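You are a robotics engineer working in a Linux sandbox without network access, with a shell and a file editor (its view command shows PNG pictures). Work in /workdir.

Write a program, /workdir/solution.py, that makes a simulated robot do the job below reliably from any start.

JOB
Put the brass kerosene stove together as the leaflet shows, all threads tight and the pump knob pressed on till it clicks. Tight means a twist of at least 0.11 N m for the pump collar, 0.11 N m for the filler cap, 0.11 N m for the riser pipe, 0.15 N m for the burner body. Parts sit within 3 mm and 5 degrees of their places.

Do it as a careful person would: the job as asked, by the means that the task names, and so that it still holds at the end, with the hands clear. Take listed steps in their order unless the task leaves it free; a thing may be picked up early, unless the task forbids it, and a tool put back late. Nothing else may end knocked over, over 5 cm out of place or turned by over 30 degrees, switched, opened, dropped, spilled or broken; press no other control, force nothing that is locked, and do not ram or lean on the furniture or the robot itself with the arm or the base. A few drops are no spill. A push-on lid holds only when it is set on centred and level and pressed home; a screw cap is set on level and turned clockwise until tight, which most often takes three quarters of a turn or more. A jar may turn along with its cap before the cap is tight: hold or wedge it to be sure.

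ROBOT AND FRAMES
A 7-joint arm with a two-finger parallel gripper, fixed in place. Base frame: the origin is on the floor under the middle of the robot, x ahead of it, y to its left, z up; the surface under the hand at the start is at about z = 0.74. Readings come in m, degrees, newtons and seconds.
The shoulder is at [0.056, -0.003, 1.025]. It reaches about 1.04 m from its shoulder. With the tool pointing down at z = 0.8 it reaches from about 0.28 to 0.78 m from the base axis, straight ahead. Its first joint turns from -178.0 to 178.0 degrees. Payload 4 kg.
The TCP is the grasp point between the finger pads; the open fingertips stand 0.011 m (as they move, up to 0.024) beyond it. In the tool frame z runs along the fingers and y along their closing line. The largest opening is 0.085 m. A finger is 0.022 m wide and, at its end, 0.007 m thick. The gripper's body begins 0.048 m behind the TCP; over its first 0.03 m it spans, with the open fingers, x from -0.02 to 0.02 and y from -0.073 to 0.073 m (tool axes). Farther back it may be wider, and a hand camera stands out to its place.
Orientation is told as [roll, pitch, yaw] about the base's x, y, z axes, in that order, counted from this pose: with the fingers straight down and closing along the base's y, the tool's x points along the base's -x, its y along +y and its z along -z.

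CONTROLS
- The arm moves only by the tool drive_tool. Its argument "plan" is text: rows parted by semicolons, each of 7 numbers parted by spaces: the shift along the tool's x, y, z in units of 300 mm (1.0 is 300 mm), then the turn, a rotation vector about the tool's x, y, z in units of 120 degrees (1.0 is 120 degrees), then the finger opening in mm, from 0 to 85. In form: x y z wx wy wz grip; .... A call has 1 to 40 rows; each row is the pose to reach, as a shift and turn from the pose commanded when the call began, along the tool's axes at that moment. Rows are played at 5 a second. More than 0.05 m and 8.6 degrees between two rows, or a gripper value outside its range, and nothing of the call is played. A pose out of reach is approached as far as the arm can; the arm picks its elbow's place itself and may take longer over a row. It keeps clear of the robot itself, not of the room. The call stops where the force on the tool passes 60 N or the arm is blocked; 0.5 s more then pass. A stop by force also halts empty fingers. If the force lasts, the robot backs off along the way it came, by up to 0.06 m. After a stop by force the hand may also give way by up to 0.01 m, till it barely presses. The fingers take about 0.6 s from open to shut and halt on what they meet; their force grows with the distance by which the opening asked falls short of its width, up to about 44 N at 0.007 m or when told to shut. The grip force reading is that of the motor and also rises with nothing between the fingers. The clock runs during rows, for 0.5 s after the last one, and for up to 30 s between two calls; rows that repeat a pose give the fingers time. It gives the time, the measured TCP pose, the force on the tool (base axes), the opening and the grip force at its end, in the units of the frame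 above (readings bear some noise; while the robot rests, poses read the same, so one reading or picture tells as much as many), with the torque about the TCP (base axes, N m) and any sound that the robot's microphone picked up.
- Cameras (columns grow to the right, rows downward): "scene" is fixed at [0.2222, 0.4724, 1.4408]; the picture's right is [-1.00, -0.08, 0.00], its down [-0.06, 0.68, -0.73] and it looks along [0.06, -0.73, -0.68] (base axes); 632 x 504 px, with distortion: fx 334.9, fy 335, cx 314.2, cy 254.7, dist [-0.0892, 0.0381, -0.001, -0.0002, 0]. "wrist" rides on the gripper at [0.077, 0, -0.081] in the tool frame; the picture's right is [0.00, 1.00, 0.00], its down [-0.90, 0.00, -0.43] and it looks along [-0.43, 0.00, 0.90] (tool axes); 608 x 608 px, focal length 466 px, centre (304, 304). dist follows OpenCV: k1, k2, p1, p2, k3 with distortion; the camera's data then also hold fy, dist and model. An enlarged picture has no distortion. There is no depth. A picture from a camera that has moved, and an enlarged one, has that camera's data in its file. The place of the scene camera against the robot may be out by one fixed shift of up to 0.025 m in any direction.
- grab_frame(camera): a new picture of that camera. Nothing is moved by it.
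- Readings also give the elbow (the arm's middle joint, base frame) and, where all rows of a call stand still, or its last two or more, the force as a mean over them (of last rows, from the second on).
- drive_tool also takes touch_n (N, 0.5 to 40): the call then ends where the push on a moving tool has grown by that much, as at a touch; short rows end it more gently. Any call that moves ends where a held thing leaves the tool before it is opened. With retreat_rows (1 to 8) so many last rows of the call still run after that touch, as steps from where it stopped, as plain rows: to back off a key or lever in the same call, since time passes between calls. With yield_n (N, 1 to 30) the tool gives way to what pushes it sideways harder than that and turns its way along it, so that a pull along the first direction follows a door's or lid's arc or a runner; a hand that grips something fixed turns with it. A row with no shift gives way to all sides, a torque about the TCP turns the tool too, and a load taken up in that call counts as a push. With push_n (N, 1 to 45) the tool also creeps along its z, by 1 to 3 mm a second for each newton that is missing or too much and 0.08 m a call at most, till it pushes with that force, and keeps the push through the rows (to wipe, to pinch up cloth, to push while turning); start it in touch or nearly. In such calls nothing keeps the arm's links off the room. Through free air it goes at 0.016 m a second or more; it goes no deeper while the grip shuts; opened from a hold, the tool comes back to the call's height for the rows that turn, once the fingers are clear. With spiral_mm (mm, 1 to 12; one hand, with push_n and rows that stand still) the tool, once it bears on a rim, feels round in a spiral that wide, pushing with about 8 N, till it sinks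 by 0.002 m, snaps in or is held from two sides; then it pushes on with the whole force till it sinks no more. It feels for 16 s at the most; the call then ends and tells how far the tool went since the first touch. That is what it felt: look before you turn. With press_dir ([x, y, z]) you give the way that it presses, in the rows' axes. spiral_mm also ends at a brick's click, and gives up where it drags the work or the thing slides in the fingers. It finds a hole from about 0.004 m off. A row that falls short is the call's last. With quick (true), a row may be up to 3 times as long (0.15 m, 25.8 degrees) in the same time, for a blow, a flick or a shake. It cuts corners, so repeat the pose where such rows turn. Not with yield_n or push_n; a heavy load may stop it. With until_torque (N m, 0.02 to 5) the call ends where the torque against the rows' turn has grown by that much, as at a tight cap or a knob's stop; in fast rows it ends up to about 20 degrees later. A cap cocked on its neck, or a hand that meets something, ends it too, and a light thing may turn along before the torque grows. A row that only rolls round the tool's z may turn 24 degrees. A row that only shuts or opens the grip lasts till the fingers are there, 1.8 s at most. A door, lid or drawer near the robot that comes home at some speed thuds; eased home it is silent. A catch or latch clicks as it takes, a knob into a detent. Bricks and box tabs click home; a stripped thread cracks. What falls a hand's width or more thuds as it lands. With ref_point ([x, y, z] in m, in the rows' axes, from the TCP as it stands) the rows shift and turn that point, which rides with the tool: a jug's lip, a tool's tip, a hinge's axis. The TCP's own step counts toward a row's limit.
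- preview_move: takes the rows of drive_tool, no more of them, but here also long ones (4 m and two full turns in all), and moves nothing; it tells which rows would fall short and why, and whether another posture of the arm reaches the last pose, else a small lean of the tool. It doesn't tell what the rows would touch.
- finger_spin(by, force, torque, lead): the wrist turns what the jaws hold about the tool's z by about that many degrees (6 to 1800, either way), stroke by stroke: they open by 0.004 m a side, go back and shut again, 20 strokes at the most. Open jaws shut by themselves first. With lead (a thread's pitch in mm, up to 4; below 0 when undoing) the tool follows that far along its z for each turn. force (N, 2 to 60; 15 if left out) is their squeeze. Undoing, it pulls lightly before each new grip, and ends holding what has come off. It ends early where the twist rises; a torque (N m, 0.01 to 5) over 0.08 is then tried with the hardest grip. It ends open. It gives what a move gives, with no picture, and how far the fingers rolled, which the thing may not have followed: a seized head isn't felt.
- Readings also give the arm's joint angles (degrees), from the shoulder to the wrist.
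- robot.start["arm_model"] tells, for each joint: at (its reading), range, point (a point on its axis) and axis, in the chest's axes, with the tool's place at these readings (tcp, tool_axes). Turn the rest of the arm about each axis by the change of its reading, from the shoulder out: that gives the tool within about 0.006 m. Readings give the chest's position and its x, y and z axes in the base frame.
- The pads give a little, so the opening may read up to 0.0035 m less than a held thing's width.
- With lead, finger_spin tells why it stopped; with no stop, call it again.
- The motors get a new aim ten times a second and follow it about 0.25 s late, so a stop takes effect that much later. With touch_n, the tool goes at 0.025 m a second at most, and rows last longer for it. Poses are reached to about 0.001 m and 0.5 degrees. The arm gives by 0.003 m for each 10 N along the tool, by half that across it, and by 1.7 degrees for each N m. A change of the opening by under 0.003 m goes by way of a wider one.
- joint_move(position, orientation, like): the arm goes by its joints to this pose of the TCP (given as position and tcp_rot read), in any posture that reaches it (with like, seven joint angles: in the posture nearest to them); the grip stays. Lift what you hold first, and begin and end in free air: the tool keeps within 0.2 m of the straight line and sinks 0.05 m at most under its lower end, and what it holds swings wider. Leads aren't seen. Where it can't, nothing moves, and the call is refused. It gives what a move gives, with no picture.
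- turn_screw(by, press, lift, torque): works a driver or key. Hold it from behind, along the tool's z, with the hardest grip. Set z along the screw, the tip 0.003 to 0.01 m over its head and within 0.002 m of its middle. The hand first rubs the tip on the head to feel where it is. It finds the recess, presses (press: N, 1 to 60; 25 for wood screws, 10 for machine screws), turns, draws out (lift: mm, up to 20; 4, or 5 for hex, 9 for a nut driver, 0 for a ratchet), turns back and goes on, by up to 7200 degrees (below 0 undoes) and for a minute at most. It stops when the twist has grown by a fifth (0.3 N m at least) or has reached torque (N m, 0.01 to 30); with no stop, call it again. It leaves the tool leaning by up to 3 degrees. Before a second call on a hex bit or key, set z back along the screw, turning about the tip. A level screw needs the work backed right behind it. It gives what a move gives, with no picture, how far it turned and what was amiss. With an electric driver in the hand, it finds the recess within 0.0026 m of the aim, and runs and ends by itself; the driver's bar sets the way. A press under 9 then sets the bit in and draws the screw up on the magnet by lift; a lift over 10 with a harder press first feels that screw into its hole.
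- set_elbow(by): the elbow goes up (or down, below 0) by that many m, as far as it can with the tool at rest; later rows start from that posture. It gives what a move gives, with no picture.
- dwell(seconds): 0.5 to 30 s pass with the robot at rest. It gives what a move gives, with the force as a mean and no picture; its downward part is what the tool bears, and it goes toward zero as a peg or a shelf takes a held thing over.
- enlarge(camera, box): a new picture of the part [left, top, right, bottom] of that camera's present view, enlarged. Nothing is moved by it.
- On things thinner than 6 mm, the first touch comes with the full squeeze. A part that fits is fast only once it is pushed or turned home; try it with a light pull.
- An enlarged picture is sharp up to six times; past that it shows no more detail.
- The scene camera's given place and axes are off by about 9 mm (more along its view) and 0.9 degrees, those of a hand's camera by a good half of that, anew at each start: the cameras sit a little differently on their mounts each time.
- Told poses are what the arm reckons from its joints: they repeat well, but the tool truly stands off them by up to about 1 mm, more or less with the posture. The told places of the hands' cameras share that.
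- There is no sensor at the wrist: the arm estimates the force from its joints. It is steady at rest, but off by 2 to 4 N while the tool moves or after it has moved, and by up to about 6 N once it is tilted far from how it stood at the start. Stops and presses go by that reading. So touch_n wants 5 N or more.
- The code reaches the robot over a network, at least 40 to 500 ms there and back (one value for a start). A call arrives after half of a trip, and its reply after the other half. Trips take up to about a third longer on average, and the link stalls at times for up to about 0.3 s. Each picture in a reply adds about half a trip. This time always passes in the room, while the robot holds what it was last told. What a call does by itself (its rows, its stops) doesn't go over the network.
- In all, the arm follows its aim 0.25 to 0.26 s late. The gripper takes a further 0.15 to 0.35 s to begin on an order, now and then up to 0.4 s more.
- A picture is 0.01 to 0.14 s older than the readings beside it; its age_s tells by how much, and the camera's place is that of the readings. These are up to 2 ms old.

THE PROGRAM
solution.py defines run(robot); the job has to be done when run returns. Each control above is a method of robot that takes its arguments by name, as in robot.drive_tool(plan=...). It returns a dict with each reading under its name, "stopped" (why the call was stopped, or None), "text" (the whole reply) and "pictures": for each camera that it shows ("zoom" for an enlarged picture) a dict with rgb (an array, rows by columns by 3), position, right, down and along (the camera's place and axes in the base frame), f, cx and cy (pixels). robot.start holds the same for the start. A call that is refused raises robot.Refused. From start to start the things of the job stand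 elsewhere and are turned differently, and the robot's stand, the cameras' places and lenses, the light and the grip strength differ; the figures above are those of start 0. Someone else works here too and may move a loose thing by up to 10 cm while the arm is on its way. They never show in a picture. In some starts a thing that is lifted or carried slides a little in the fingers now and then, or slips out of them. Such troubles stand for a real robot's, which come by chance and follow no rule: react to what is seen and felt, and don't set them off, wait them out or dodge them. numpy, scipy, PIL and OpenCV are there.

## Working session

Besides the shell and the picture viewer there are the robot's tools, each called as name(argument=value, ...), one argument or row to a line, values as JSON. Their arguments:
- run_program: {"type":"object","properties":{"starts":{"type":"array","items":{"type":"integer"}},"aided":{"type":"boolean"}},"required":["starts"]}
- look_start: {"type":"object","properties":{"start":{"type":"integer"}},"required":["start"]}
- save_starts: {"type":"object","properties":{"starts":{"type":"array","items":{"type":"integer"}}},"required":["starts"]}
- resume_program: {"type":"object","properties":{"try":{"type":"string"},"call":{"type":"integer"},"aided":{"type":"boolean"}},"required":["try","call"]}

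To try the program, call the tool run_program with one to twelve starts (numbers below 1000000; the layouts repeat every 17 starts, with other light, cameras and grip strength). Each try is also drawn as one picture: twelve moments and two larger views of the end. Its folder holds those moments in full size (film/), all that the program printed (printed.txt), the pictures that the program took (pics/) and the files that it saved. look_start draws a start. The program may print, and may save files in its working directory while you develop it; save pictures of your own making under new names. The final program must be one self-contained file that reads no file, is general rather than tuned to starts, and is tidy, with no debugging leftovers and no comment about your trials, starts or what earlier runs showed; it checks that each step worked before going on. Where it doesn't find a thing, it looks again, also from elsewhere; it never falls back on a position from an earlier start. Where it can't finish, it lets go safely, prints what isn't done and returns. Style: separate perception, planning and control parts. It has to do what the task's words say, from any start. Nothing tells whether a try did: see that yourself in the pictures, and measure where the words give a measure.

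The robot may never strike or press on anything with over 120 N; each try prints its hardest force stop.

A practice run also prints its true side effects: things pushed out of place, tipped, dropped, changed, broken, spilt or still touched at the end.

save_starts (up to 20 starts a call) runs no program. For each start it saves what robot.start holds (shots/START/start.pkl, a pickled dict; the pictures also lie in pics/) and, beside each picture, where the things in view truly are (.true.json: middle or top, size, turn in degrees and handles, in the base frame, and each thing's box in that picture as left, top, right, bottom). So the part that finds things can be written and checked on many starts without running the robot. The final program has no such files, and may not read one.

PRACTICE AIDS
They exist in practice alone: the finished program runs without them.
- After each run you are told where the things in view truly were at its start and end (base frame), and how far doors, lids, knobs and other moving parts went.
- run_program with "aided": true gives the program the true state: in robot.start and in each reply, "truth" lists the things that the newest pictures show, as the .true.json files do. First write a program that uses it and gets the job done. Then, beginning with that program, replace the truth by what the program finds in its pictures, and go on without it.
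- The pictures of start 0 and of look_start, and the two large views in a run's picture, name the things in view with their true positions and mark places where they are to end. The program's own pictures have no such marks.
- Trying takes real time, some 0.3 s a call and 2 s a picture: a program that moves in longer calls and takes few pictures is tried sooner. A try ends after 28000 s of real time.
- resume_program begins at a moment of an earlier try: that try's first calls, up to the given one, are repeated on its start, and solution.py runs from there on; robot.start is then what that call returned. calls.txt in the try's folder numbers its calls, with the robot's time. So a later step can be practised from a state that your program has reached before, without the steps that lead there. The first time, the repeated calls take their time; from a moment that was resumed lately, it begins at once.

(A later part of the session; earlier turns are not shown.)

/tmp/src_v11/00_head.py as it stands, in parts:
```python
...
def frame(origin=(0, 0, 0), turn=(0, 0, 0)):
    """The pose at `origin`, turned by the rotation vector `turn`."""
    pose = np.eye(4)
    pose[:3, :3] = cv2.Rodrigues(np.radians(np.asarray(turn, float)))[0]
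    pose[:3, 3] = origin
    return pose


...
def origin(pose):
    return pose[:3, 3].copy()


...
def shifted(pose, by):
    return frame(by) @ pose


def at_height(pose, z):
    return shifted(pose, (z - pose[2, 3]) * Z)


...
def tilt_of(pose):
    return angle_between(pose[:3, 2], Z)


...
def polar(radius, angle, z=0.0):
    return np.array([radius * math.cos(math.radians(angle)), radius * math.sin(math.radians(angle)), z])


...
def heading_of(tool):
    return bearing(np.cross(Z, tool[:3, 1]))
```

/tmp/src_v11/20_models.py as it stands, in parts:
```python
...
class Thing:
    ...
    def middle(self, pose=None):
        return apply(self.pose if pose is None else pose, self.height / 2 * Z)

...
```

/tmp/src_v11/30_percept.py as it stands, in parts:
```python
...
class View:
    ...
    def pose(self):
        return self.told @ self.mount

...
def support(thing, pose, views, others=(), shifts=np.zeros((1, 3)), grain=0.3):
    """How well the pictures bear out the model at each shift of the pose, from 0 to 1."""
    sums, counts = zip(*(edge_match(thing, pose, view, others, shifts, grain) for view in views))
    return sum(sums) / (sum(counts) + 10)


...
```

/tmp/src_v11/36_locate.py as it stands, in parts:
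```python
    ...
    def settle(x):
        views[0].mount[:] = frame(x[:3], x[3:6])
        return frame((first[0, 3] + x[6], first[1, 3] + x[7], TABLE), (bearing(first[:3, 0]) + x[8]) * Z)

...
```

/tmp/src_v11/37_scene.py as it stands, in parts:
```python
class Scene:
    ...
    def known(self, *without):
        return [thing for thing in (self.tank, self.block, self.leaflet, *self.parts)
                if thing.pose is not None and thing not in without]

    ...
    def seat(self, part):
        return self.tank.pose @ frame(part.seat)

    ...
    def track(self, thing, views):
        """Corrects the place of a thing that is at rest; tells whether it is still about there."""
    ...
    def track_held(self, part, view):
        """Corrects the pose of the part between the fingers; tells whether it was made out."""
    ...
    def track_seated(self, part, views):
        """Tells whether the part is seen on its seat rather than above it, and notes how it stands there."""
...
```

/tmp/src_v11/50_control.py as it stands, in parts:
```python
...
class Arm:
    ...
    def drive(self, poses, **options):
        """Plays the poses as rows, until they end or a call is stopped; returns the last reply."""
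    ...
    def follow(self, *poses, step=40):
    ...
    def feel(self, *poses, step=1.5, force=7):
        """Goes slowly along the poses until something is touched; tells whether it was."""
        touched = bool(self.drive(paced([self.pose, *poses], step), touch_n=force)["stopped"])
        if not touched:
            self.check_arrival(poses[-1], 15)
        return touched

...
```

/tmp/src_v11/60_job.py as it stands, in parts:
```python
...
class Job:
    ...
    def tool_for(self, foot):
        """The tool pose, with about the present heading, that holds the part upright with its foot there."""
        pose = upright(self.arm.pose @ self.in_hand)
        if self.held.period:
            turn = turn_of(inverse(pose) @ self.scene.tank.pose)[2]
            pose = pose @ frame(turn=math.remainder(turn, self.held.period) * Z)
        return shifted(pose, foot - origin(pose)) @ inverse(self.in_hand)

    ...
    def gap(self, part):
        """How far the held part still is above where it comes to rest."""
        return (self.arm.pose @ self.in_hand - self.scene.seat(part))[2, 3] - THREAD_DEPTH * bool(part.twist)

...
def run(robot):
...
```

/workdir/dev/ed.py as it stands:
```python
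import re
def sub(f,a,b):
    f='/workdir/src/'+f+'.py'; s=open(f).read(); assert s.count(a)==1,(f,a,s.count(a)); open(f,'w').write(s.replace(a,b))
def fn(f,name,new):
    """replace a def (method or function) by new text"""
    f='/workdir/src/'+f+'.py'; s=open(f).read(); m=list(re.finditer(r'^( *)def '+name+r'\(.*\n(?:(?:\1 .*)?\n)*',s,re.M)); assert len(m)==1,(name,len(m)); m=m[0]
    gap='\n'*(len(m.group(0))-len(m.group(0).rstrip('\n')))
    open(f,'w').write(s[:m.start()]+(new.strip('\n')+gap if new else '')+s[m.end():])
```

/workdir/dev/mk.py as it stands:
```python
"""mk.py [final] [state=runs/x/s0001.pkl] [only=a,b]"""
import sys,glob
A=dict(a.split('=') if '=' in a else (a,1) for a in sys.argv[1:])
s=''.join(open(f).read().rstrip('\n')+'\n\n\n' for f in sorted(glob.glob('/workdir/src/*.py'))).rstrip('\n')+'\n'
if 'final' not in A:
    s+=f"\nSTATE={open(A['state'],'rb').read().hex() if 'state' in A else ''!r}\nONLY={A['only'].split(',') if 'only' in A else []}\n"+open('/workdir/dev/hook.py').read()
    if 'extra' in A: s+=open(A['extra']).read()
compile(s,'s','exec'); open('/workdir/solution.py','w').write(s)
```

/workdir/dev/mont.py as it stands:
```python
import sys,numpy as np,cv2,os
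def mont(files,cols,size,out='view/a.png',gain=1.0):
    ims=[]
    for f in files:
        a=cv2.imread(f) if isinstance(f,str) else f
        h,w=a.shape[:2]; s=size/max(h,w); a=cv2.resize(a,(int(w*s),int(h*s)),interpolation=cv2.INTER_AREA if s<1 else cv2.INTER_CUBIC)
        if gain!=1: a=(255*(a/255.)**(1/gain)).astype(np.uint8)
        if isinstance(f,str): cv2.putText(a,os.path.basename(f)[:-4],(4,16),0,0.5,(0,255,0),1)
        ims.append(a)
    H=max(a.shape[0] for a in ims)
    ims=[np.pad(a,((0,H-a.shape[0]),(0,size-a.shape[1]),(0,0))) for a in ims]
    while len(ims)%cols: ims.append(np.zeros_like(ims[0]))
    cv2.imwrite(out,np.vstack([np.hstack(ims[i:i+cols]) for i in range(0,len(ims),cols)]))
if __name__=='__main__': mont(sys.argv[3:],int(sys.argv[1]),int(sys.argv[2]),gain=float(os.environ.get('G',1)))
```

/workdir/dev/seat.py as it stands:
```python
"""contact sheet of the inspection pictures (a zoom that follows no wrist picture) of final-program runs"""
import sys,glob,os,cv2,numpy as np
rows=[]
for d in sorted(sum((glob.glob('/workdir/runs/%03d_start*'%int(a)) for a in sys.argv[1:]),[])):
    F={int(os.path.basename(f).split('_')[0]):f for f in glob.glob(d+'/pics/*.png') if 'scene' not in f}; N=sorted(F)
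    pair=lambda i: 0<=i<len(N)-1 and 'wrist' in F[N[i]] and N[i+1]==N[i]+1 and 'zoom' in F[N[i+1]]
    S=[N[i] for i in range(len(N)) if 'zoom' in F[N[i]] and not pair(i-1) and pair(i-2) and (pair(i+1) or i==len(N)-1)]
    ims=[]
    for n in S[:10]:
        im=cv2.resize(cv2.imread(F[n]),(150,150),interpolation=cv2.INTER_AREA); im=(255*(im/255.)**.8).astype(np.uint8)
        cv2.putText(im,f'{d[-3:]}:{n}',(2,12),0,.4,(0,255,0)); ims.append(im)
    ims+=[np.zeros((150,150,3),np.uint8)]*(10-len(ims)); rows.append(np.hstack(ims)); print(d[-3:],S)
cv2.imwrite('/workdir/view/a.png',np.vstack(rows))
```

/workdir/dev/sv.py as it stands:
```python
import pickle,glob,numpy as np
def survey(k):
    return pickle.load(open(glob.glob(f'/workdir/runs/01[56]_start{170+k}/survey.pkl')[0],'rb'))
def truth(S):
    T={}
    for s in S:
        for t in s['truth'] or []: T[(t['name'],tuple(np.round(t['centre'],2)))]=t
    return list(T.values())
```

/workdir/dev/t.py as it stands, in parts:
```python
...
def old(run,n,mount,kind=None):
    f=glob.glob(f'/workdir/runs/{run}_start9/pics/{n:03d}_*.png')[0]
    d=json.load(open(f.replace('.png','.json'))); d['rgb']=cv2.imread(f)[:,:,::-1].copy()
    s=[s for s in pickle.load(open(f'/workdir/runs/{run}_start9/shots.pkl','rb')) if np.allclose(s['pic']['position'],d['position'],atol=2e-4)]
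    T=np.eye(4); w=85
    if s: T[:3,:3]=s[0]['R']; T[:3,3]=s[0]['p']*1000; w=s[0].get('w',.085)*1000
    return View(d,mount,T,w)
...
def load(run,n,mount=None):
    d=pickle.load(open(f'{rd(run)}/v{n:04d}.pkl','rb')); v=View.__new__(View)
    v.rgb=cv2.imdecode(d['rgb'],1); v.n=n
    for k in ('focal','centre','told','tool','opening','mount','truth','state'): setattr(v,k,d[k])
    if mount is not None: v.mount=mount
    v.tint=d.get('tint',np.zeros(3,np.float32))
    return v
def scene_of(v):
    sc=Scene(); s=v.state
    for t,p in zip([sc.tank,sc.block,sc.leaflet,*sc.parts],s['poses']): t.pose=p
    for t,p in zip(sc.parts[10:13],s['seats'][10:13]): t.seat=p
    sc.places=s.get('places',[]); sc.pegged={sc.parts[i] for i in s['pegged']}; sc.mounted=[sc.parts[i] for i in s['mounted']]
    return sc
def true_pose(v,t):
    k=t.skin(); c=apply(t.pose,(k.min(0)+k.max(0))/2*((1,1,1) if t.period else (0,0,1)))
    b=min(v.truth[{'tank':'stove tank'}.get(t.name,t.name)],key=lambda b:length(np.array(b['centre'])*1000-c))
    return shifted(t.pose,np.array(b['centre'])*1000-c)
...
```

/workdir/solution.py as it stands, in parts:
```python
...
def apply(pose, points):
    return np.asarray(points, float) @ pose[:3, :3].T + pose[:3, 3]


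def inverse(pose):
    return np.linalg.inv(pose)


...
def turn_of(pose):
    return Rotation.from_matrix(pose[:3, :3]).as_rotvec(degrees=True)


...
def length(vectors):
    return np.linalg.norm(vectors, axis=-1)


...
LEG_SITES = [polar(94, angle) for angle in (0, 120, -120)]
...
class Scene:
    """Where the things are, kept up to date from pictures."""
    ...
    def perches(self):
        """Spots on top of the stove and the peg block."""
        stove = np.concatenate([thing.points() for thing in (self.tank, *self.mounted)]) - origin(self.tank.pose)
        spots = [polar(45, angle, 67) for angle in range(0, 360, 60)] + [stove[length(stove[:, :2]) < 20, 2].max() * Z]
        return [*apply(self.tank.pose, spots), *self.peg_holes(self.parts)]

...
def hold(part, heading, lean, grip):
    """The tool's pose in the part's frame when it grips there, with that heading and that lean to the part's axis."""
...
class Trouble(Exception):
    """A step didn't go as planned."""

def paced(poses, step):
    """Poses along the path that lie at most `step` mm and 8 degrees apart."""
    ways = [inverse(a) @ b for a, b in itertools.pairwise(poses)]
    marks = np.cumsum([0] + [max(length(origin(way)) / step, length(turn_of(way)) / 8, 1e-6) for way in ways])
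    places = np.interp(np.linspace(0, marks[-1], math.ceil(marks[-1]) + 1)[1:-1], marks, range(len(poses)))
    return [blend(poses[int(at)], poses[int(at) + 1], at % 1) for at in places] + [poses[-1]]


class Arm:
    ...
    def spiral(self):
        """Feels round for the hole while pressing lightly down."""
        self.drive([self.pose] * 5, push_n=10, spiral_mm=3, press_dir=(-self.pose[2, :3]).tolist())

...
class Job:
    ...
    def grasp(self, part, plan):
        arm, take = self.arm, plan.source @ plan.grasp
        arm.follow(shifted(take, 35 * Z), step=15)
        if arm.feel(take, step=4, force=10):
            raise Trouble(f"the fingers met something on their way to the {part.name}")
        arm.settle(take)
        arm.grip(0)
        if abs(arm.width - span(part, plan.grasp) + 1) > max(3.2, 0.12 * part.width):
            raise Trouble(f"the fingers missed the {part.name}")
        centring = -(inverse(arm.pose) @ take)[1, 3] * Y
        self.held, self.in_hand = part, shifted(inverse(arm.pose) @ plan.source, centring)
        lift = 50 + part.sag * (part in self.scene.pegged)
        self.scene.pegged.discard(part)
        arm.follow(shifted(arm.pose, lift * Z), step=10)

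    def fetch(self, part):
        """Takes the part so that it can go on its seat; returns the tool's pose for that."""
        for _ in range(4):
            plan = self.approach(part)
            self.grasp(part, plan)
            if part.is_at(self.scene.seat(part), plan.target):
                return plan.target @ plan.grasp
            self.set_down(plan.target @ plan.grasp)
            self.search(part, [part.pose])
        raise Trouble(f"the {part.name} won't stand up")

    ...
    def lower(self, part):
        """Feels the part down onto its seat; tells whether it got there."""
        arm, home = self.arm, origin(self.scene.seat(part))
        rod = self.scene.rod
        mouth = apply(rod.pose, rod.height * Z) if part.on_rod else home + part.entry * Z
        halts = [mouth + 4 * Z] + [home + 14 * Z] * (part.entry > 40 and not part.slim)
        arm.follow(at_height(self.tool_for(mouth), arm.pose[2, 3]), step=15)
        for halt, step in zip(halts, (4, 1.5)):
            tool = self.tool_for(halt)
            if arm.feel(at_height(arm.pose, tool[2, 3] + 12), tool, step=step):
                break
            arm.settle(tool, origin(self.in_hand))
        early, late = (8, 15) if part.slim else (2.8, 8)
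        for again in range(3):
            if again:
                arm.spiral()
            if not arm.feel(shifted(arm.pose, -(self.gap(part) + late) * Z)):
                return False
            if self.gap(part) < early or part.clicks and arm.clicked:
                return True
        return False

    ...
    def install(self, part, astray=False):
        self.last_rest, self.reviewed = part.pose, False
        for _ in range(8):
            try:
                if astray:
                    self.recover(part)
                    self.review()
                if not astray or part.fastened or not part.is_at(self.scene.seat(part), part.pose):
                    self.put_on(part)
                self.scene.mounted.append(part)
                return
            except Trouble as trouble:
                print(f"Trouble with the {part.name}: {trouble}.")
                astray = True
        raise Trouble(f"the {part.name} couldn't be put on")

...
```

View /workdir/view/a.png

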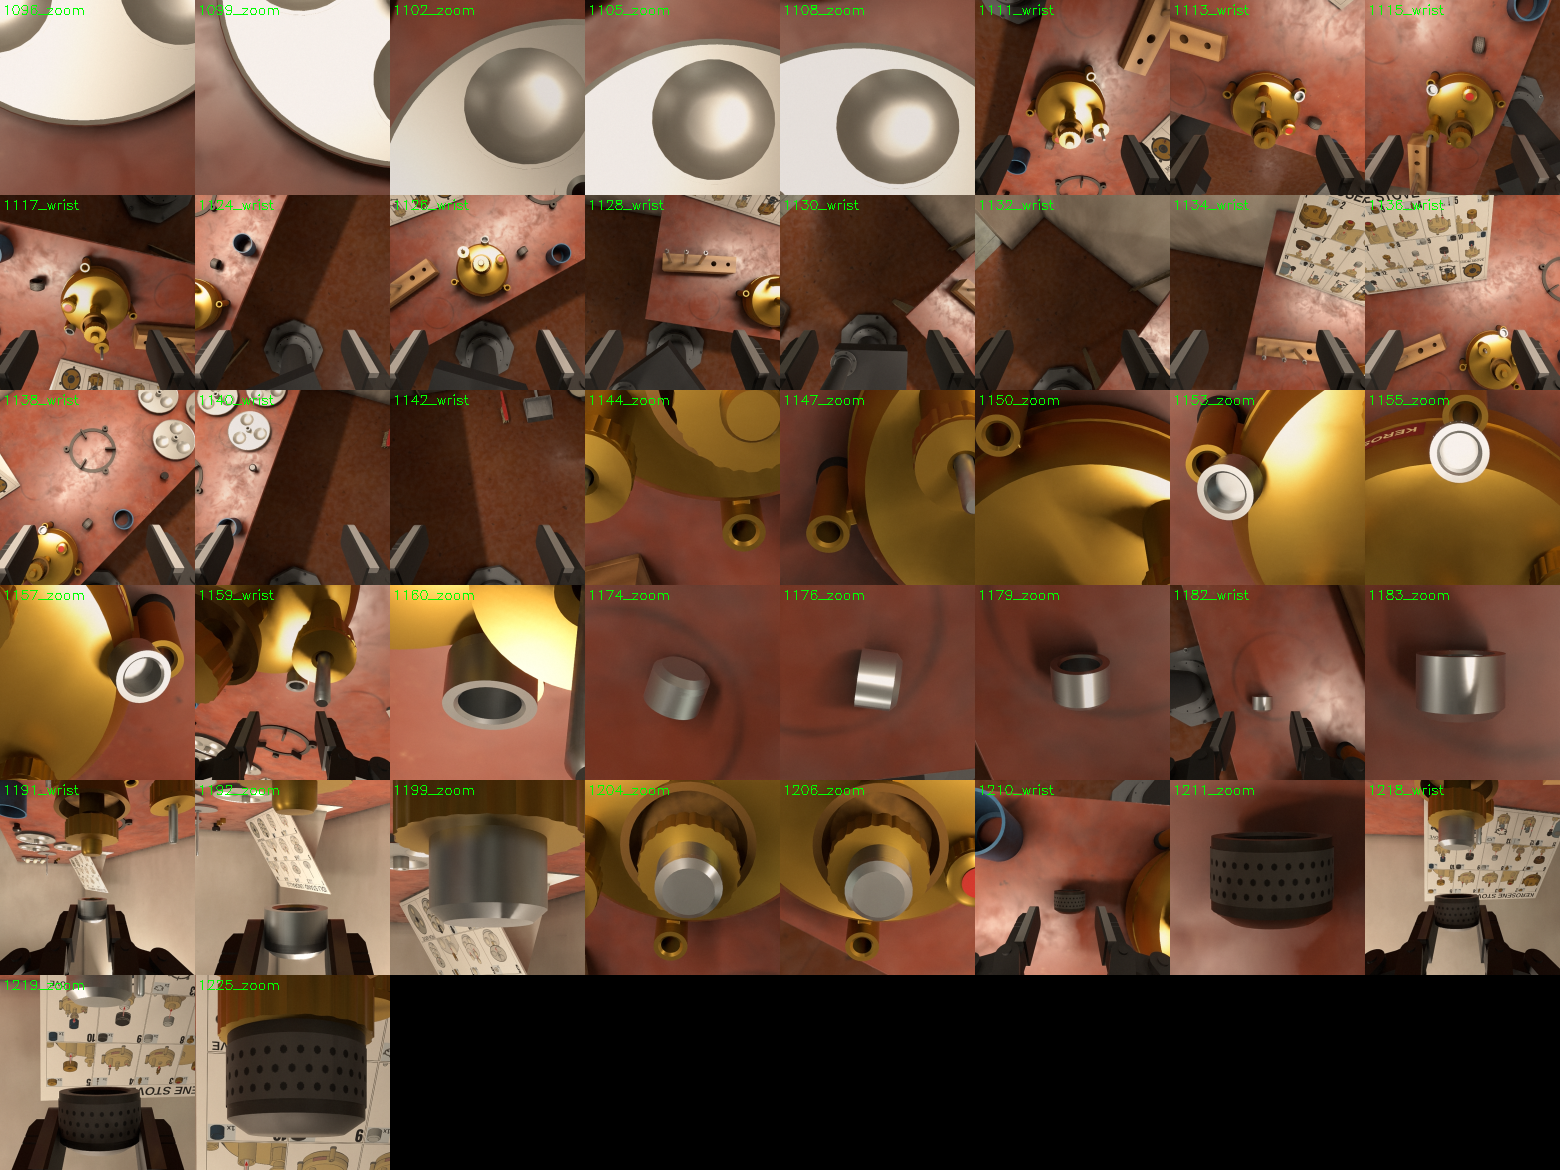

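```bash
cd /workdir && export OMP_NUM_THREADS=1 && cat dev/x6.py; cat > dev/w15.py <<'E'
exec(open('/workdir/dev/t.py').read())
np.set_printoptions(precision=1,suppress=True,floatmode='fixed',sign=' ')
for f in sorted(glob.glob('runs/*/log.txt'))[int(sys.argv[1])::2]:
    if int(f[5:8])<31: continue
    L=open(f).read().split('\n'); run=f.split('/')[1]
    for i,l in enumerate(L):
        if '< track_held wind shield True' in l:
            n=int(l.split()[0])
            try: w,c=load(run,n-1),load(run,n)
            except FileNotFoundError: continue
            if tilt_of(c.tool)<170: continue
            sc=scene_of(c); p,cup=sc.parts[8],sc.parts[4]
            sp=next((x for x in L[i:i+12] if 'spiral' in x),'')
            sc.track_held(p,c); sc.track(sc.tank,[w,c]); old=origin(cup.pose)-origin(sc.seat(cup)); ok=sc.track_seated(cup,[c]); new=origin(cup.pose)-origin(sc.seat(cup))
            s=f'{run[:3]}_{run[9:]:3} cup old {old[:2]} new {new[:2]} {ok} {support(cup,cup.pose,[c],sc.known(cup))[0]:.2f}'
            if c.truth.get('spirit cup'):
                R=frame(turn=heading_of(c.tool)*Z)[:3,:3]
                tc=origin(true_pose(c,cup)); e=p.middle()-p.middle(true_pose(c,p))
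                s+=f' | axis-truecup {((origin(sc.seat(cup))-tc)@R)[:2]} meas-truecup {((origin(cup.pose)-tc)@R)} hand err {e@R} tilt {tilt_of(p.pose):.1f}/{c.truth["wind shield"][0]["tilt"]}'
            print(s,'SPIRAL '+sp.split('touch:')[-1][:28] if sp else '',flush=True)
E
(timeout 400 python3 dev/w15.py 0 > /tmp/a1.txt 2>&1 &); timeout 400 python3 dev/w15.py 1; sleep 3; cat /tmp/a1.txt
```

```text
_inst=Job.install
def install(self,part,**a):
    if part.name=='wind shield' and DEV.n==0:
        self.held,self.in_hand=part,np.array([[0.559193, 0.0, 0.829038, -42.47627], [-0.0, -1.0, 0.0, -0.625465], [0.829038, 0.0, -0.559193, 30.830794], [0.0, 0.0, 0.0, 1.0]]); self.in_hand=frame(origin(self.in_hand),turn_of(self.in_hand)); self.arm.opening=0; self.arm.fell_short=True; part.pose=self.arm.pose@self.in_hand
        log('J',self.arm.joints,origin(self.arm.pose)); return _inst(self,part,astray=True)
    return _inst(self,part,**a)
Job.install=install
_c2=Arm.call
def call(self,c,**k):
    r=_c2(self,c,**k)
    if 'reach' in r['text']: log('J',self.joints)
    return r
Arm.call=call
031_64  cup old [ 0.6 -0.2] new [ 0.4 -0.2] True 0.71 | axis-truecup [ 0.1 -0.8] meas-truecup [ 0.3 -1.3  0.0] hand err [ 0.8 -1.5  0.5] tilt 0.3/0 
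032_75  cup old [ 0.6  0.2] new [ 0.0  0.6] True 0.84 | axis-truecup [-0.0 -1.6] meas-truecup [-0.3 -1.0  0.0] hand err [ 0.1 -1.1  0.3] tilt 0.1/0 SPIRAL  [-0.0028, -0.0007, -0.0034]
032_80  cup old [ 0.4  0.2] new [ 0.2  0.4] True 0.69 | axis-truecup [ 1.4 -1.4] meas-truecup [ 1.3 -1.0  0.0] hand err [ 1.4 -0.7 -0.3] tilt 0.3/0 SPIRAL  [0.0008, 0.0006, 0.0001]']
034_201 cup old [-0.0  0.6] new [ 0.4  0.6] True 0.73 SPIRAL  [-0.0008, 0.0018, -0.0035]'
034_203 cup old [-0.2  0.4] new [ 0.0  0.6] True 0.71 SPIRAL  [-0.0023, 0.0008, -0.0032]'
034_205 cup old [-0.2  0.2] new [ 0.2  0.2] True 0.80 SPIRAL  [-0.0014, 0.0013, -0.0033]'
035_209 cup old [-0.4  0.0] new [-0.2 -0.2] True 0.73 
035_211 cup old [ 0.4 -0.4] new [ 0.4 -0.2] True 0.79 
036_215 cup old [ 0.4 -0.2] new [ 0.0 -0.2] True 0.66 | axis-truecup [-1.4  0.4] meas-truecup [-1.4  0.2  0.0] hand err [-1.0 -0.0  0.1] tilt 0.2/0 
036_217 cup old [ 0.2  0.8] new [ 0.4  0.4] True 0.79 | axis-truecup [ 0.9 -0.4] meas-truecup [ 1.5 -0.3  0.0] hand err [ 0.8 -0.4 -0.1] tilt 0.4/0 SPIRAL  [-0.0004, -0.0003, -0.0005]
036_224 cup old [ 0.4 -0.6] new [ 0.4 -0.4] True 0.73 | axis-truecup [ 0.7  1.2] meas-truecup [ 1.2  0.9  0.0] hand err [ 0.6  1.1  0.3] tilt 0.4/0 
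049_301 cup old [ 0.8  0.2] new [ 0.4  0.2] True 0.80 | axis-truecup [-0.8  1.4] meas-truecup [-0.6  1.8  0.0] hand err [-1.3  1.9 -0.3] tilt 0.4/0 SPIRAL  [0.001, 0.0018, -0.0034]', 
049_322 cup old [ 0.4  0.2] new [ 0.4  0.6] True 0.71 | axis-truecup [-1.9 -1.1] meas-truecup [-1.3 -0.7  0.0] hand err [-0.5 -0.4 -0.2] tilt 0.1/0 
049_552 cup old [-0.4 -0.2] new [-0.2  0.0] True 0.79 | axis-truecup [ 1.4  1.5] meas-truecup [ 1.2  1.3  0.0] hand err [ 0.9  1.7  0.8] tilt 0.2/0 
050_401 cup old [ 0.8  0.2] new [ 0.8  0.2] True 0.63 | axis-truecup [-1.1  1.2] meas-truecup [-0.3  0.9  0.0] hand err [-1.3  0.5 -0.2] tilt 0.4/0 
050_421 cup old [ 0.4  0.0] new [ 0.8  0.0] True 0.74 | axis-truecup [ 0.0  0.9] meas-truecup [ 0.6  0.4  0.0] hand err [ 0.3 -0.0 -0.2] tilt 0.6/1 
050_507 cup old [ 0.6  0.2] new [ 0.4  0.4] True 0.68 | axis-truecup [-1.3  0.2] meas-truecup [-0.8  0.3  0.0] hand err [-0.9  0.9  0.6] tilt 0.4/0 
052_424 cup old [ 0.4  0.4] new [ 0.2  0.4] True 0.73 | axis-truecup [ 0.3 -0.8] meas-truecup [ 0.6 -0.5  0.0] hand err [-0.4 -1.1  0.3] tilt 0.4/0 
052_482 cup old [ 0.4 -0.4] new [ 0.4 -0.2] True 0.80 | axis-truecup [ 1.4  0.8] meas-truecup [ 1.5  0.3  0.0] hand err [ 0.7  1.0  0.2] tilt 0.6/0 
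052_490 cup old [ 0.8 -0.0] new [ 0.6  0.2] True 0.70 | axis-truecup [-0.1 -1.4] meas-truecup [ 0.5 -1.4  0.0] hand err [ 0.6 -1.2  0.0] tilt 0.6/1 
031_46  cup old [ 0.4 -0.2] new [ 0.4 -0.4] True 0.76 | axis-truecup [ 0.5  0.2] meas-truecup [ 1.1  0.1  0.0] hand err [ 0.2  0.2 -0.0] tilt 0.2/0 
031_53  cup old [ 0.4  0.0] new [ 0.6  0.4] True 0.69 | axis-truecup [-0.6  0.0] meas-truecup [ 0.1  0.2  0.0] hand err [-0.1 -0.1 -0.2] tilt 0.4/0 
032_76  cup old [ 0.8  0.0] new [ 0.8  0.0] True 0.72 | axis-truecup [-0.2 -1.2] meas-truecup [ 0.4 -0.7  0.0] hand err [ 0.1 -1.1  0.6] tilt 0.1/0 
034_202 cup old [-0.2 -0.0] new [ 0.0  0.2] True 0.69 
034_204 cup old [ 0.2 -0.2] new [ 0.6 -0.4] True 0.68 
034_206 cup old [ 0.4  0.2] new [ 0.6  0.2] True 0.62 
035_208 cup old [-0.2 -0.4] new [-0.4  0.0] True 0.68 SPIRAL  [-0.0011, -0.0013, -0.0041]
035_210 cup old [ 0.4  0.2] new [ 0.4  0.2] True 0.75 
035_212 cup old [ 0.6 -0.2] new [ 0.6 -0.2] True 0.76 SPIRAL  [-0.0006, 0.0006, 0.0002]',
035_214 cup old [ 0.4  0.4] new [ 0.6  0.2] True 0.71 
036_218 cup old [ 0.4  0.6] new [ 0.4  0.4] True 0.69 | axis-truecup [-0.1 -0.7] meas-truecup [ 0.4 -0.6  0.0] hand err [ 0.6 -0.6  0.2] tilt 0.3/0 
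049_307 cup old [ 0.4  0.2] new [ 0.4  0.0] True 0.79 | axis-truecup [-0.4  0.4] meas-truecup [-0.1  0.3  0.0] hand err [-1.0  0.6 -0.1] tilt 0.0/0 SPIRAL  [-0.0022, -0.0014, 0.0]', '
049_447 cup old [ 0.6  0.4] new [ 0.4  0.4] True 0.80 | axis-truecup [-1.5 -0.3] meas-truecup [-0.9 -0.3  0.0] hand err [-0.6  0.2  0.2] tilt 0.4/1 
049_554 cup old [ 0.6  0.2] new [ 0.6  0.2] True 0.70 | axis-truecup [-0.2  1.2] meas-truecup [ 0.5  1.0  0.0] hand err [-0.6  0.7 -0.4] tilt 0.5/0 
050_406 cup old [ 0.8 -0.0] new [ 0.4 -0.2] True 0.68 | axis-truecup [-0.2  1.6] meas-truecup [ 0.1  1.3  0.0] hand err [-0.8  1.3  0.3] tilt 0.4/0 
050_477 cup old [ 0.2  0.4] new [ 0.2  0.4] True 0.81 | axis-truecup [ 2.0 -0.6] meas-truecup [ 2.3 -0.3  0.0] hand err [ 1.5 -0.1  0.3] tilt 0.5/0 SPIRAL  [-0.0008, 0.002, -0.0033]',
050_510 cup old [ 0.4 -0.2] new [ 0.2 -0.2] True 0.65 | axis-truecup [ 1.8 -0.5] meas-truecup [ 2.0 -0.6  0.0] hand err [ 1.3 -1.3  0.5] tilt 0.1/0 
052_448 cup old [ 0.2  0.4] new [ 0.2  0.2] True 0.82 | axis-truecup [-0.5  0.6] meas-truecup [-0.2  0.6  0.0] hand err [-1.1  0.2 -0.2] tilt 0.4/0 SPIRAL  [-0.0025, -0.0023, 0.0004]'
052_487 cup old [ 0.4 -0.4] new [ 0.2 -0.2] True 0.76 | axis-truecup [-0.6 -0.8] meas-truecup [-0.4 -0.9  0.0] hand err [-0.5 -0.9  0.5] tilt 0.4/0 
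052_546 cup old [ 0.4  0.2] new [ 0.4  0.4] True 0.66 | axis-truecup [-1.7  0.4] meas-truecup [-1.2  0.7  0.0] hand err [-0.7  0.1  0.6] tilt 0.1/0 
```

```bash
cd /workdir && cat > dev/x7.py <<'E'

_lower=Job.lower
def lower(self,part):
    arm=self.arm; home=origin(self.scene.seat(part)); rng=np.random.default_rng(1)
    def off(): return (origin(arm.pose@self.in_hand)-home).round(1)
    def ft():
        r=arm.drive([arm.pose]*3); return np.array(r['ft_force']),np.array(r['ft_torque'])
    arm.follow(at_height(self.tool_for(home),arm.pose[2,3]),step=15)
    for i in range(18):
        d=polar((0.8,1.3,1.8)[i//6],60*i+20*(i//6))
        tool=self.tool_for(home+d+12*Z); arm.feel(tool,step=3); arm.settle(tool,origin(self.in_hand))
        f0,t0=ft()
        arm.feel(shifted(arm.pose,-20*Z)); f1,t1=ft(); s=f'{i} touch {off()} dF {f1-f0} dT {(1000*(t1-t0)).round()}'
        if self.gap(part)>2.8:
            arm.drive([arm.pose]*8,push_n=12,press_dir=(-arm.pose[2,:3]).tolist()); f1,t1=ft(); s+=f' press {off()} dF {f1-f0} dT {(1000*(t1-t0)).round()}'
        if self.gap(part)>2.8:
            r=arm.drive([arm.pose]*5,push_n=10,spiral_mm=3,press_dir=(-arm.pose[2,:3]).tolist()); f1,t1=ft(); s+=f' spiral {off()} dF {f1-f0}'
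        print(s)
        arm.feel(self.tool_for(home+3*Z),self.tool_for(home+12*Z),force=15)
    return _lower(self,part)
Job.lower=lower
E
python3 dev/mk.py state=/tmp/s631.pkl "only=wind shield" extra=dev/x7.py
```

```text
(no output)
```

resume_program(
  try="063_start631",
  call=216,
  aided=true,
)

```text
start 631: the program ran to its end; ended at 16751 s after 8176 calls; force stops 0; side effects: none; picture: runs/064_start631/film.png
truly, at the start (base frame, m): stove tank middle [0.564, 0.142, 0.803], turned 99.0 degrees; pump rod middle [0.443, 0.35, 0.79], turned -39.0 degrees; spirit cup middle [0.737, -0.129, 0.747], turned -131.0 degrees; burner thimble middle [0.72, -0.024, 0.748], turned -58.0 degrees; flame cap middle [0.34, 0.212, 0.752], turned 168.0 degrees; pan ring middle [0.882, 0.023, 0.75], turned -59.0 degrees; filler cap middle [0.664, -0.07, 0.75], turned 12.0 degrees; riser pipe middle [0.478, 0.321, 0.809], turned -39.0 degrees; pump collar middle [0.39, 0.26, 0.748], turned 92.0 degrees; burner body middle [0.799, 0.176, 0.761], turned -48.0 degrees; peg block middle [0.408, 0.378, 0.764], turned 141.0 degrees
truly, at the end (base frame, m): stove tank middle [0.564, 0.142, 0.803], turned 99.0 degrees; spirit cup middle [0.737, -0.129, 0.747], turned -131.0 degrees; flame cap middle [0.347, 0.216, 0.752], turned -174.0 degrees; wind shield middle [0.648, -0.077, 0.765], turned -130.0 degrees; pan ring middle [0.882, 0.023, 0.75], turned -59.0 degrees; filler cap middle [0.589, 0.095, 0.826], turned 21.0 degrees; pump collar middle [0.39, 0.26, 0.748], turned 92.0 degrees
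 [100. 460.  20.]
2 touch [-0.  -0.1 -7.7] dF [ 0.2 -0.4  2.9] dT [-290.  120.  -20.]
3 touch [-1.2 -0.4 -8.3] dF [-1.1 -0.8  0.2] dT [   0. -340.   80.]
4 touch [-0.2 -1.  -8.4] dF [-0.1 -1.   1.4] dT [290.  30. 250.]
5 touch [ 0.7 -0.7 -8.7] dF [-0.6  1.   1.3] dT [ -90.   10. -130.]
6 touch [ 1.3 -0.3 -7.8] dF [0.2 0.7 1.7] dT [-190.  -20.   80.]
7 touch [ 0.8  1.1 -8.1] dF [ 1.  -1.   2.1] dT [ 90. 130. -70.]
8 touch [-0.6  1.6 -8.8] dF [-0.9  0.8 -0.1] dT [-260. -150.   60.]
9 touch [-1.  -0.3 -8.7] dF [ 1.2  0.5 -0.1] dT [-10. 260. 190.]
10 touch [-0.4 -1.  -8.6] dF [-1.3  0.4  3.8] dT [  40. -240.  170.]
11 touch [ 1.5 -1.6 -7.8] dF [-1.2 -0.3  0.7] dT [   0. -190. -200.]
12 touch [ 2.   0.7 -8.3] dF [ 0.8  0.2 -0.8] dT [  0. -50.  20.]
13 touch [-0.8  1.8 -8.7] dF [ 0.5 -1.3 -0.3] dT [260. 140. -80.]
14 touch [-1.4  1.1 -8.2] dF [0.4 1.  0. ] dT [-200.  130.  250.]
15 touch [-1.2 -1.6 -7.9] dF [-0.1  0.1  0.9] dT [-30. 110. -10.]
16 touch [ 0.1 -2.2 -7.4] dF [-0.4 -0.1  1.6] dT [ 80. -70.  90.]
17 touch [ 2.2 -0.7 -7.8] dF [ 0.1 -0.2  1.3] dT [60. 50. 50.]
0 touch [ 0.9  0.2 -7.3] dF [-0.5  0.9  0.7] dT [ -90.  -20. -130.]
1 touch [ 0.4  1.1 -8.7] dF [-0.7  0.6 -0.5] dT [ -80. -110.  180.]
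2 touch [-0.1  0.5 -7.6] dF [ 1.3 -0.5  1. ] dT [120.  30.  20.]
3 touch [-0.5  0.1 -7.7] dF [-0.5  0.4  1.2] dT [-280.   60.  230.]
4 touch [ 0.1 -0.4 -7.5] dF [ 0.4  0.2 -1.9] dT [240. 220.  70.]
5 touch [ 0.3 -0.7 -8.4] dF [ 0.6 -0.5  0.1] dT [ -10. -100.  -80.]
6 touch [ 1.5  0.5 -8.1] dF [-0.2 -0.1  2.1] dT [-90.   0.  40.]
7 touch [ 0.7  1.3 -7.9] dF [ 0.3 -0.6 -0.3] dT [210.  50.  50.]
8 touch [-1.5  0.7 -8.5] dF [-0.9 -0.5  1.2] dT [ 180. -310.  -20.]
9 touch [-1.   0.2 -7.7] dF [0.3 0.6 0.4] dT [-50. 180. 250.]
10 touch [ 0.6 -0.6 -7.8] dF [-0.9  0.5 -0.3] dT [  10. -140.   60.]
11 touch [ 1.1 -0.2 -8.4] dF [ 0.4 -0.6  0.9] dT [-10. -40. 110.]
12 touch [ 1.6  1.4 -7.9] dF [ 0.6 -1.5  0.8] dT [380. 120. 100.]
13 touch [ 0.3  1.4 -8.5] dF [0.2 0.  1.1] dT [ 70.  60. 160.]
14 touch [-1.7  0.7 -8.2] dF [-0.6 -1.1  0.9] dT [ 150. -430.  -60.]
15 touch [-2.2 -1.  -8. ] dF [ 1.3 -1.  -0.2] dT [330. 370. 310.]
16 touch [ 0.6 -1.2 -7.5] dF [ 0.2 -0.7  1.2] dT [100.  50.  40.]
17 touch [ 2.  -0.9 -7.9] dF [ 0.9 -0.2  0.5] dT [  90.   80. -130.]
Trouble with the wind shield: the wind shield doesn't go onto its seat.
Stopped: the wind shield couldn't be put on.
Not put on: burner thimble, flame cap, wind shield, pump knob, stove leg, stove leg, stove leg, pan ring.
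```

```bash
cd /workdir && export OMP_NUM_THREADS=1 && python3 - <<'E'
import sys; sys.path.append('dev')
from ed import *
sub('50_control','''def paced(''','''class Failure(Exception):
    """The job can't be carried on."""


def paced(''')
fn('50_control','spiral','''
    def press(self, **options):
        """Presses lightly down; with spiral_mm it also feels round for the hole."""
        self.drive([self.pose] * 5, push_n=10, press_dir=(-self.pose[2, :3]).tolist(), **options)
''')
sub('60_job','''                arm.spiral()
            if not arm.feel(shifted(arm.pose, -(self.gap(part) + late) * Z)):
                return False
''','''                arm.press(spiral_mm=3)
            if not arm.feel(shifted(arm.pose, -(self.gap(part) + late) * Z)):
                return False
            if early <= self.gap(part) < 5:
                arm.press()
''')
sub('60_job','''        lift = 50 + part.sag * (part in self.scene.pegged)
''','''        self.straighten(part, plan.source)
        lift = 50 + part.sag * (part in self.scene.pegged)
''')
sub('60_job','''    def fetch(self''','''    def straighten(self, part, pose):
        """Centres a held part that sits askew on its seat, so that it doesn't hook the stove when lifted."""
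        home = origin(self.scene.seat(part))
        if not part.slim and length(origin(pose) - home) < 10 and tilt_of(pose) < 15:
            self.arm.feel(self.tool_for(np.array([*home[:2], pose[2, 3] + 3])), force=15)

    def fetch(self''')
sub('60_job','''raise Trouble(f"the {part.name} couldn't be put on")''','''raise Failure(f"the {part.name} couldn't be put on")''')
sub('37_scene','''        return [*apply(self.tank.pose, spots), *self''','''        spots += [site + 60 * Z for site in LEG_SITES]
        return [*apply(self.tank.pose, spots), *self''')
E
python3 dev/mk.py final; awk 'length>120' solution.py; grep -nE "open\(|pickle|truth|DEV|spiral" solution.py; cp solution.py /tmp/solution_v12.py; cp -r src /tmp/src_v12
timeout 40 python3 - <<'E'
import pickle,types,numpy as np, solution as s
st=pickle.load(open('/tmp/s631.pkl','rb')); j=s.Job.__new__(s.Job); j.scene=sc=s.Scene()
for t,p in zip([sc.tank,sc.block,sc.leaflet,*sc.parts],st['poses']): t.pose=p
p=j.held=sc.parts[8]; src=s.frame((557.57,142.1,872.58),(-9.97,-2.34,-179.7)); g=s.hold(p,10,0,p.grip); j.in_hand=s.inverse(g)
j.arm=types.SimpleNamespace(pose=src@g,feel=lambda t,force:print('foot',s.origin(t@j.in_hand)-s.origin(sc.seat(p)),'tilt',s.tilt_of(t@j.in_hand),'turn',s.turn_of(s.inverse(src@g)@t)))
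j.straighten(p,src); print(len(sc.perches()))
E
```

```text
1497:        """Presses lightly down; with spiral_mm it also feels round for the hole."""
1768:                arm.press(spiral_mm=3)
foot [0.   0.   5.58] tilt 0.0 turn [-3.64630852e-01 -6.51320337e+00 -1.34625620e-15]
15
```

run_program(
  starts=[636,637,638,639,640],
)

```text
start 636: the program ran to its end; ended at 923 s after 323 calls; force stops 0; side effects: none; picture: runs/065_start636/film.png
truly, at the start (base frame, m): stove tank middle [0.469, -0.203, 0.803], turned -87.0 degrees; pump rod middle [0.565, 0.0, 0.79], turned -82.0 degrees; spirit cup middle [0.352, -0.384, 0.747], turned 119.0 degrees; flame cap middle [0.402, 0.028, 0.752], turned -86.0 degrees; wind shield middle [0.305, -0.155, 0.765], turned -105.0 degrees; stove leg middle [0.559, 0.044, 0.835], turned -82.0 degrees; stove leg middle [0.552, 0.089, 0.835], turned -82.0 degrees; stove leg middle [0.546, 0.134, 0.835], turned -82.0 degrees; pan ring middle [0.575, -0.518, 0.75], turned -89.0 degrees; riser pipe middle [0.571, -0.045, 0.809], turned -82.0 degrees; pump collar middle [0.605, -0.261, 0.748], turned 151.0 degrees; burner body middle [0.488, -0.383, 0.761], turned -160.0 degrees; peg block middle [0.559, 0.044, 0.764], turned 98.0 degrees; leaflet middle [0.768, -0.099, 0.873], turned -96.0 degrees
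truly, at the end (base frame, m): stove tank middle [0.469, -0.203, 0.803], turned -87.0 degrees; spirit cup middle [0.481, -0.203, 0.867], turned -179.0 degrees; flame cap middle [0.481, -0.203, 0.908], turned -112.0 degrees; wind shield middle [0.481, -0.203, 0.895], turned -103.0 degrees; stove leg middle [0.386, -0.208, 0.851], turned -127.0 degrees; stove leg middle [0.531, -0.281, 0.851], turned -117.0 degrees; stove leg middle [0.523, -0.118, 0.851], turned -117.0 degrees; pan ring middle [0.471, -0.203, 0.937], turned -87.0 degrees; filler cap middle [0.448, -0.154, 0.826], turned 176.0 degrees; pump collar middle [0.454, -0.254, 0.863], turned 146.0 degrees; burner body middle [0.48, -0.203, 0.885], turned -175.0 degrees; pump knob middle [0.454, -0.255, 0.9], turned 10.0 degrees; peg block middle [0.558, 0.044, 0.764], turned 98.0 degrees; leaflet middle [0.768, -0.099, 0.873], turned -96.0 degrees
The stove is put together.

start 637: the program ran to its end; ended at 2309 s after 806 calls; force stops 0; side effects: stove outer on the floor; picture: runs/065_start637/film.png
truly, at the start (base frame, m): stove tank middle [0.344, -0.245, 0.803], turned -145.0 degrees; pump rod middle [0.396, -0.025, 0.79], turned -76.0 degrees; spirit cup middle [0.389, -0.611, 0.747], turned 52.0 degrees; burner thimble middle [0.329, -0.531, 0.748], turned -7.0 degrees; flame cap middle [0.597, -0.069, 0.752], turned -118.0 degrees; wind shield middle [0.506, -0.061, 0.765], turned -7.0 degrees; stove leg middle [0.385, 0.019, 0.835], turned -76.0 degrees; stove leg middle [0.374, 0.063, 0.835], turned -76.0 degrees; stove leg middle [0.363, 0.106, 0.835], turned -76.0 degrees; pan ring middle [0.684, -0.555, 0.75], turned 146.0 degrees; filler cap middle [0.581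, -0.382, 0.75], turned 109.0 degrees; riser pipe middle [0.407, -0.068, 0.809], turned -76.0 degrees; pump collar middle [0.378, -0.464, 0.748], turned 137.0 degrees; burner body middle [0.562, -0.303, 0.761], turned -173.0 degrees; pump knob middle [0.449, -0.489, 0.753], turned 156.0 degrees; peg block middle [0.385, 0.019, 0.764], turned 104.0 degrees
truly, at the end (base frame, m): stove tank middle [0.343, -0.244, 0.803], turned -145.0 degrees; pump rod middle [0.291, -0.259, 0.853], turned -86.0 degrees; spirit cup middle [0.35, -0.254, 0.867], turned 67.0 degrees; burner thimble middle [0.35, -0.254, 0.904], turned 7.0 degrees; wind shield middle [0.496, -0.058, 0.765], turned -3.0 degrees; stove leg middle [0.385, 0.019, 0.835], turned -76.0 degrees; stove leg middle [0.374, 0.062, 0.835], turned -76.0 degrees; stove leg middle [0.363, 0.106, 0.835], turned -76.0 degrees; pan ring middle [0.684, -0.555, 0.75], turned 146.0 degrees; filler cap middle [0.375, -0.201, 0.826], turned 114.0 degrees; riser pipe middle [0.35, -0.254, 0.844], turned -105.0 degrees; pump collar middle [0.292, -0.258, 0.863], turned 146.0 degrees; burner body middle [0.35, -0.254, 0.885], turned 145.0 degrees; pump knob middle [0.449, -0.489, 0.753], turned 156.0 degrees; peg block middle [0.385, 0.019, 0.764], turned 104.0 degrees
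Trouble with the flame cap: it slipped from the fingers.
Trouble with the flame cap: it slipped from the fingers.
Trouble with the flame cap: the flame cap isn't to be seen.
Trouble with the flame cap: the flame cap isn't to be seen.
Trouble with the flame cap: the flame cap isn't to be seen.
Trouble with the flame cap: the flame cap isn't to be seen.
Trouble with the flame cap: the flame cap isn't to be seen.
Trouble with the flame cap: the flame cap isn't to be seen.
Stopped: the flame cap couldn't be put on.
Not put on: flame cap, wind shield, pump knob, stove leg, stove leg, stove leg, pan ring.

start 638: the program ran to its end; ended at 933 s after 323 calls; force stops 0; side effects: none; picture: runs/065_start638/film.png
truly, at the start (base frame, m): stove tank middle [0.33, -0.191, 0.803], turned 93.0 degrees; pump rod middle [0.399, 0.025, 0.79], turned -87.0 degrees; spirit cup middle [0.364, -0.363, 0.747], turned 2.0 degrees; burner thimble middle [0.511, -0.177, 0.748], turned 44.0 degrees; flame cap middle [0.488, 0.134, 0.752], turned -135.0 degrees; wind shield middle [0.255, 0.079, 0.765], turned 165.0 degrees; stove leg middle [0.397, 0.07, 0.835], turned -87.0 degrees; stove leg middle [0.395, 0.115, 0.835], turned -87.0 degrees; stove leg middle [0.393, 0.16, 0.835], turned -87.0 degrees; pan ring middle [0.575, -0.493, 0.75], turned -143.0 degrees; filler cap middle [0.289, -0.572, 0.75], turned -106.0 degrees; riser pipe middle [0.4, -0.02, 0.809], turned -87.0 degrees; pump collar middle [0.291, -0.379, 0.748], turned 13.0 degrees; burner body middle [0.226, -0.412, 0.761], turned 167.0 degrees; pump knob middle [0.355, -0.502, 0.753], turned 132.0 degrees
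truly, at the end (base frame, m): stove tank middle [0.33, -0.191, 0.803], turned 93.0 degrees; spirit cup middle [0.318, -0.192, 0.867], turned -15.0 degrees; flame cap middle [0.318, -0.191, 0.908], turned 168.0 degrees; wind shield middle [0.318, -0.192, 0.895], turned 108.0 degrees; stove leg middle [0.412, -0.186, 0.851], turned -127.0 degrees; stove leg middle [0.267, -0.112, 0.851], turned -128.0 degrees; stove leg middle [0.275, -0.275, 0.851], turned -156.0 degrees; pan ring middle [0.313, -0.183, 0.937], turned -147.0 degrees; filler cap middle [0.35, -0.24, 0.826], turned -73.0 degrees; riser pipe middle [0.318, -0.191, 0.844], turned -97.0 degrees; pump collar middle [0.345, -0.14, 0.863], turned 46.0 degrees; burner body middle [0.318, -0.191, 0.885], turned 175.0 degrees; pump knob middle [0.345, -0.139, 0.9], turned -135.0 degrees; peg block middle [0.397, 0.07, 0.764], turned 92.0 degrees
The stove is put together.

start 639: the program ran to its end; ended at 1052 s after 344 calls; force stops 0; side effects: none; picture: runs/065_start639/film.png
truly, at the start (base frame, m): stove tank middle [0.417, 0.278, 0.803], turned -144.0 degrees; pump rod middle [0.286, 0.54, 0.79], turned -45.0 degrees; spirit cup middle [0.529, -0.003, 0.747], turned -83.0 degrees; burner thimble middle [0.558, 0.112, 0.748], turned -149.0 degrees; flame cap middle [0.148, 0.44, 0.752], turned 1.0 degrees; wind shield middle [0.345, 0.622, 0.765], turned -114.0 degrees; stove leg middle [0.254, 0.572, 0.835], turned -45.0 degrees; stove leg middle [0.223, 0.604, 0.835], turned -45.0 degrees; stove leg middle [0.191, 0.636, 0.835], turned -45.0 degrees; pan ring middle [0.778, 0.249, 0.75], turned 104.0 degrees; filler cap middle [0.541, 0.403, 0.75], turned 122.0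 degrees; riser pipe middle [0.317, 0.507, 0.809], turned -45.0 degrees; pump collar middle [0.471, 0.092, 0.748], turned 174.0 degrees; burner body middle [0.478, 0.47, 0.761], turned -162.0 degrees; pump knob middle [0.64, 0.052, 0.753], turned 109.0 degrees
truly, at the end (base frame, m): stove tank middle [0.417, 0.278, 0.803], turned -144.0 degrees; spirit cup middle [0.424, 0.269, 0.867], turned -45.0 degrees; flame cap middle [0.424, 0.269, 0.908], turned -42.0 degrees; wind shield middle [0.424, 0.269, 0.895], turned -154.0 degrees; stove leg middle [0.369, 0.345, 0.851], turned -74.0 degrees; stove leg middle [0.384, 0.182, 0.851], turned -94.0 degrees; stove leg middle [0.517, 0.278, 0.851], turned -85.0 degrees; pan ring middle [0.434, 0.269, 0.937], turned 95.0 degrees; filler cap middle [0.447, 0.321, 0.826], turned 120.0 degrees; riser pipe middle [0.423, 0.268, 0.844], turned -83.0 degrees; pump collar middle [0.366, 0.263, 0.863], turned -157.0 degrees; burner body middle [0.423, 0.268, 0.885], turned 161.0 degrees; pump knob middle [0.365, 0.263, 0.9], turned 136.0 degrees; peg block middle [0.254, 0.571, 0.764], turned 134.0 degrees
Trouble with the wind shield: it slipped from the fingers.
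The stove is put together.

start 640: the program ran to its end; ended at 1051 s after 322 calls; force stops 0; side effects: none; picture: runs/065_start640/film.png
truly, at the start (base frame, m): stove tank middle [0.456, -0.128, 0.803], turned 116.0 degrees; pump rod middle [0.437, 0.107, 0.79], turned -96.0 degrees; spirit cup middle [0.37, -0.314, 0.747], turned 157.0 degrees; burner thimble middle [0.463, -0.362, 0.748], turned -133.0 degrees; flame cap middle [0.315, 0.075, 0.752], turned -163.0 degrees; wind shield middle [0.585, 0.092, 0.765], turned 177.0 degrees; stove leg middle [0.441, 0.152, 0.835], turned -96.0 degrees; stove leg middle [0.446, 0.197, 0.835], turned -96.0 degrees; stove leg middle [0.451, 0.242, 0.835], turned -96.0 degrees; pan ring middle [0.611, -0.476, 0.75], turned -3.0 degrees; filler cap middle [0.304, -0.414, 0.75], turned 28.0 degrees; riser pipe middle [0.432, 0.063, 0.809], turned -96.0 degrees; pump collar middle [0.451, -0.528, 0.748], turned -140.0 degrees; burner body middle [0.553, -0.297, 0.761], turned 13.0 degrees; pump knob middle [0.286, -0.132, 0.753], turned 175.0 degrees
truly, at the end (base frame, m): stove tank middle [0.456, -0.129, 0.803], turned 115.0 degrees; spirit cup middle [0.445, -0.134, 0.867], turned 162.0 degrees; flame cap middle [0.445, -0.134, 0.908], turned 162.0 degrees; wind shield middle [0.445, -0.133, 0.895], turned 153.0 degrees; stove leg middle [0.53, -0.093, 0.851], turned -135.0 degrees; stove leg middle [0.368, -0.08, 0.851], turned -130.0 degrees; stove leg middle [0.438, -0.227, 0.851], turned -166.0 degrees; pan ring middle [0.455, -0.13, 0.937], turned 115.0 degrees; filler cap middle [0.493, -0.167, 0.826], turned 56.0 degrees; riser pipe middle [0.445, -0.134, 0.844],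 turned -134.0 degrees; pump collar middle [0.45, -0.076, 0.863], turned -105.0 degrees; burner body middle [0.445, -0.134, 0.885], turned 3.0 degrees; pump knob middle [0.45, -0.075, 0.9], turned 130.0 degrees; peg block middle [0.441, 0.152, 0.764], turned 84.0 degrees
The stove is put together.
```

```bash
cd /workdir && timeout 40 python3 dev/seat.py 65; cmp solution.py runs/065_start640/solution.py && echo same
```

```text
636 [121, 166, 217, 237, 260, 296, 316, 335, 356]
637 [128, 177, 222]
638 [123, 169, 218, 238, 259, 296, 315, 338, 356]
639 [124, 167, 212, 232, 284, 322, 339, 359, 380]
640 [131, 177, 218, 237, 256, 299, 319, 340, 361]
same
```

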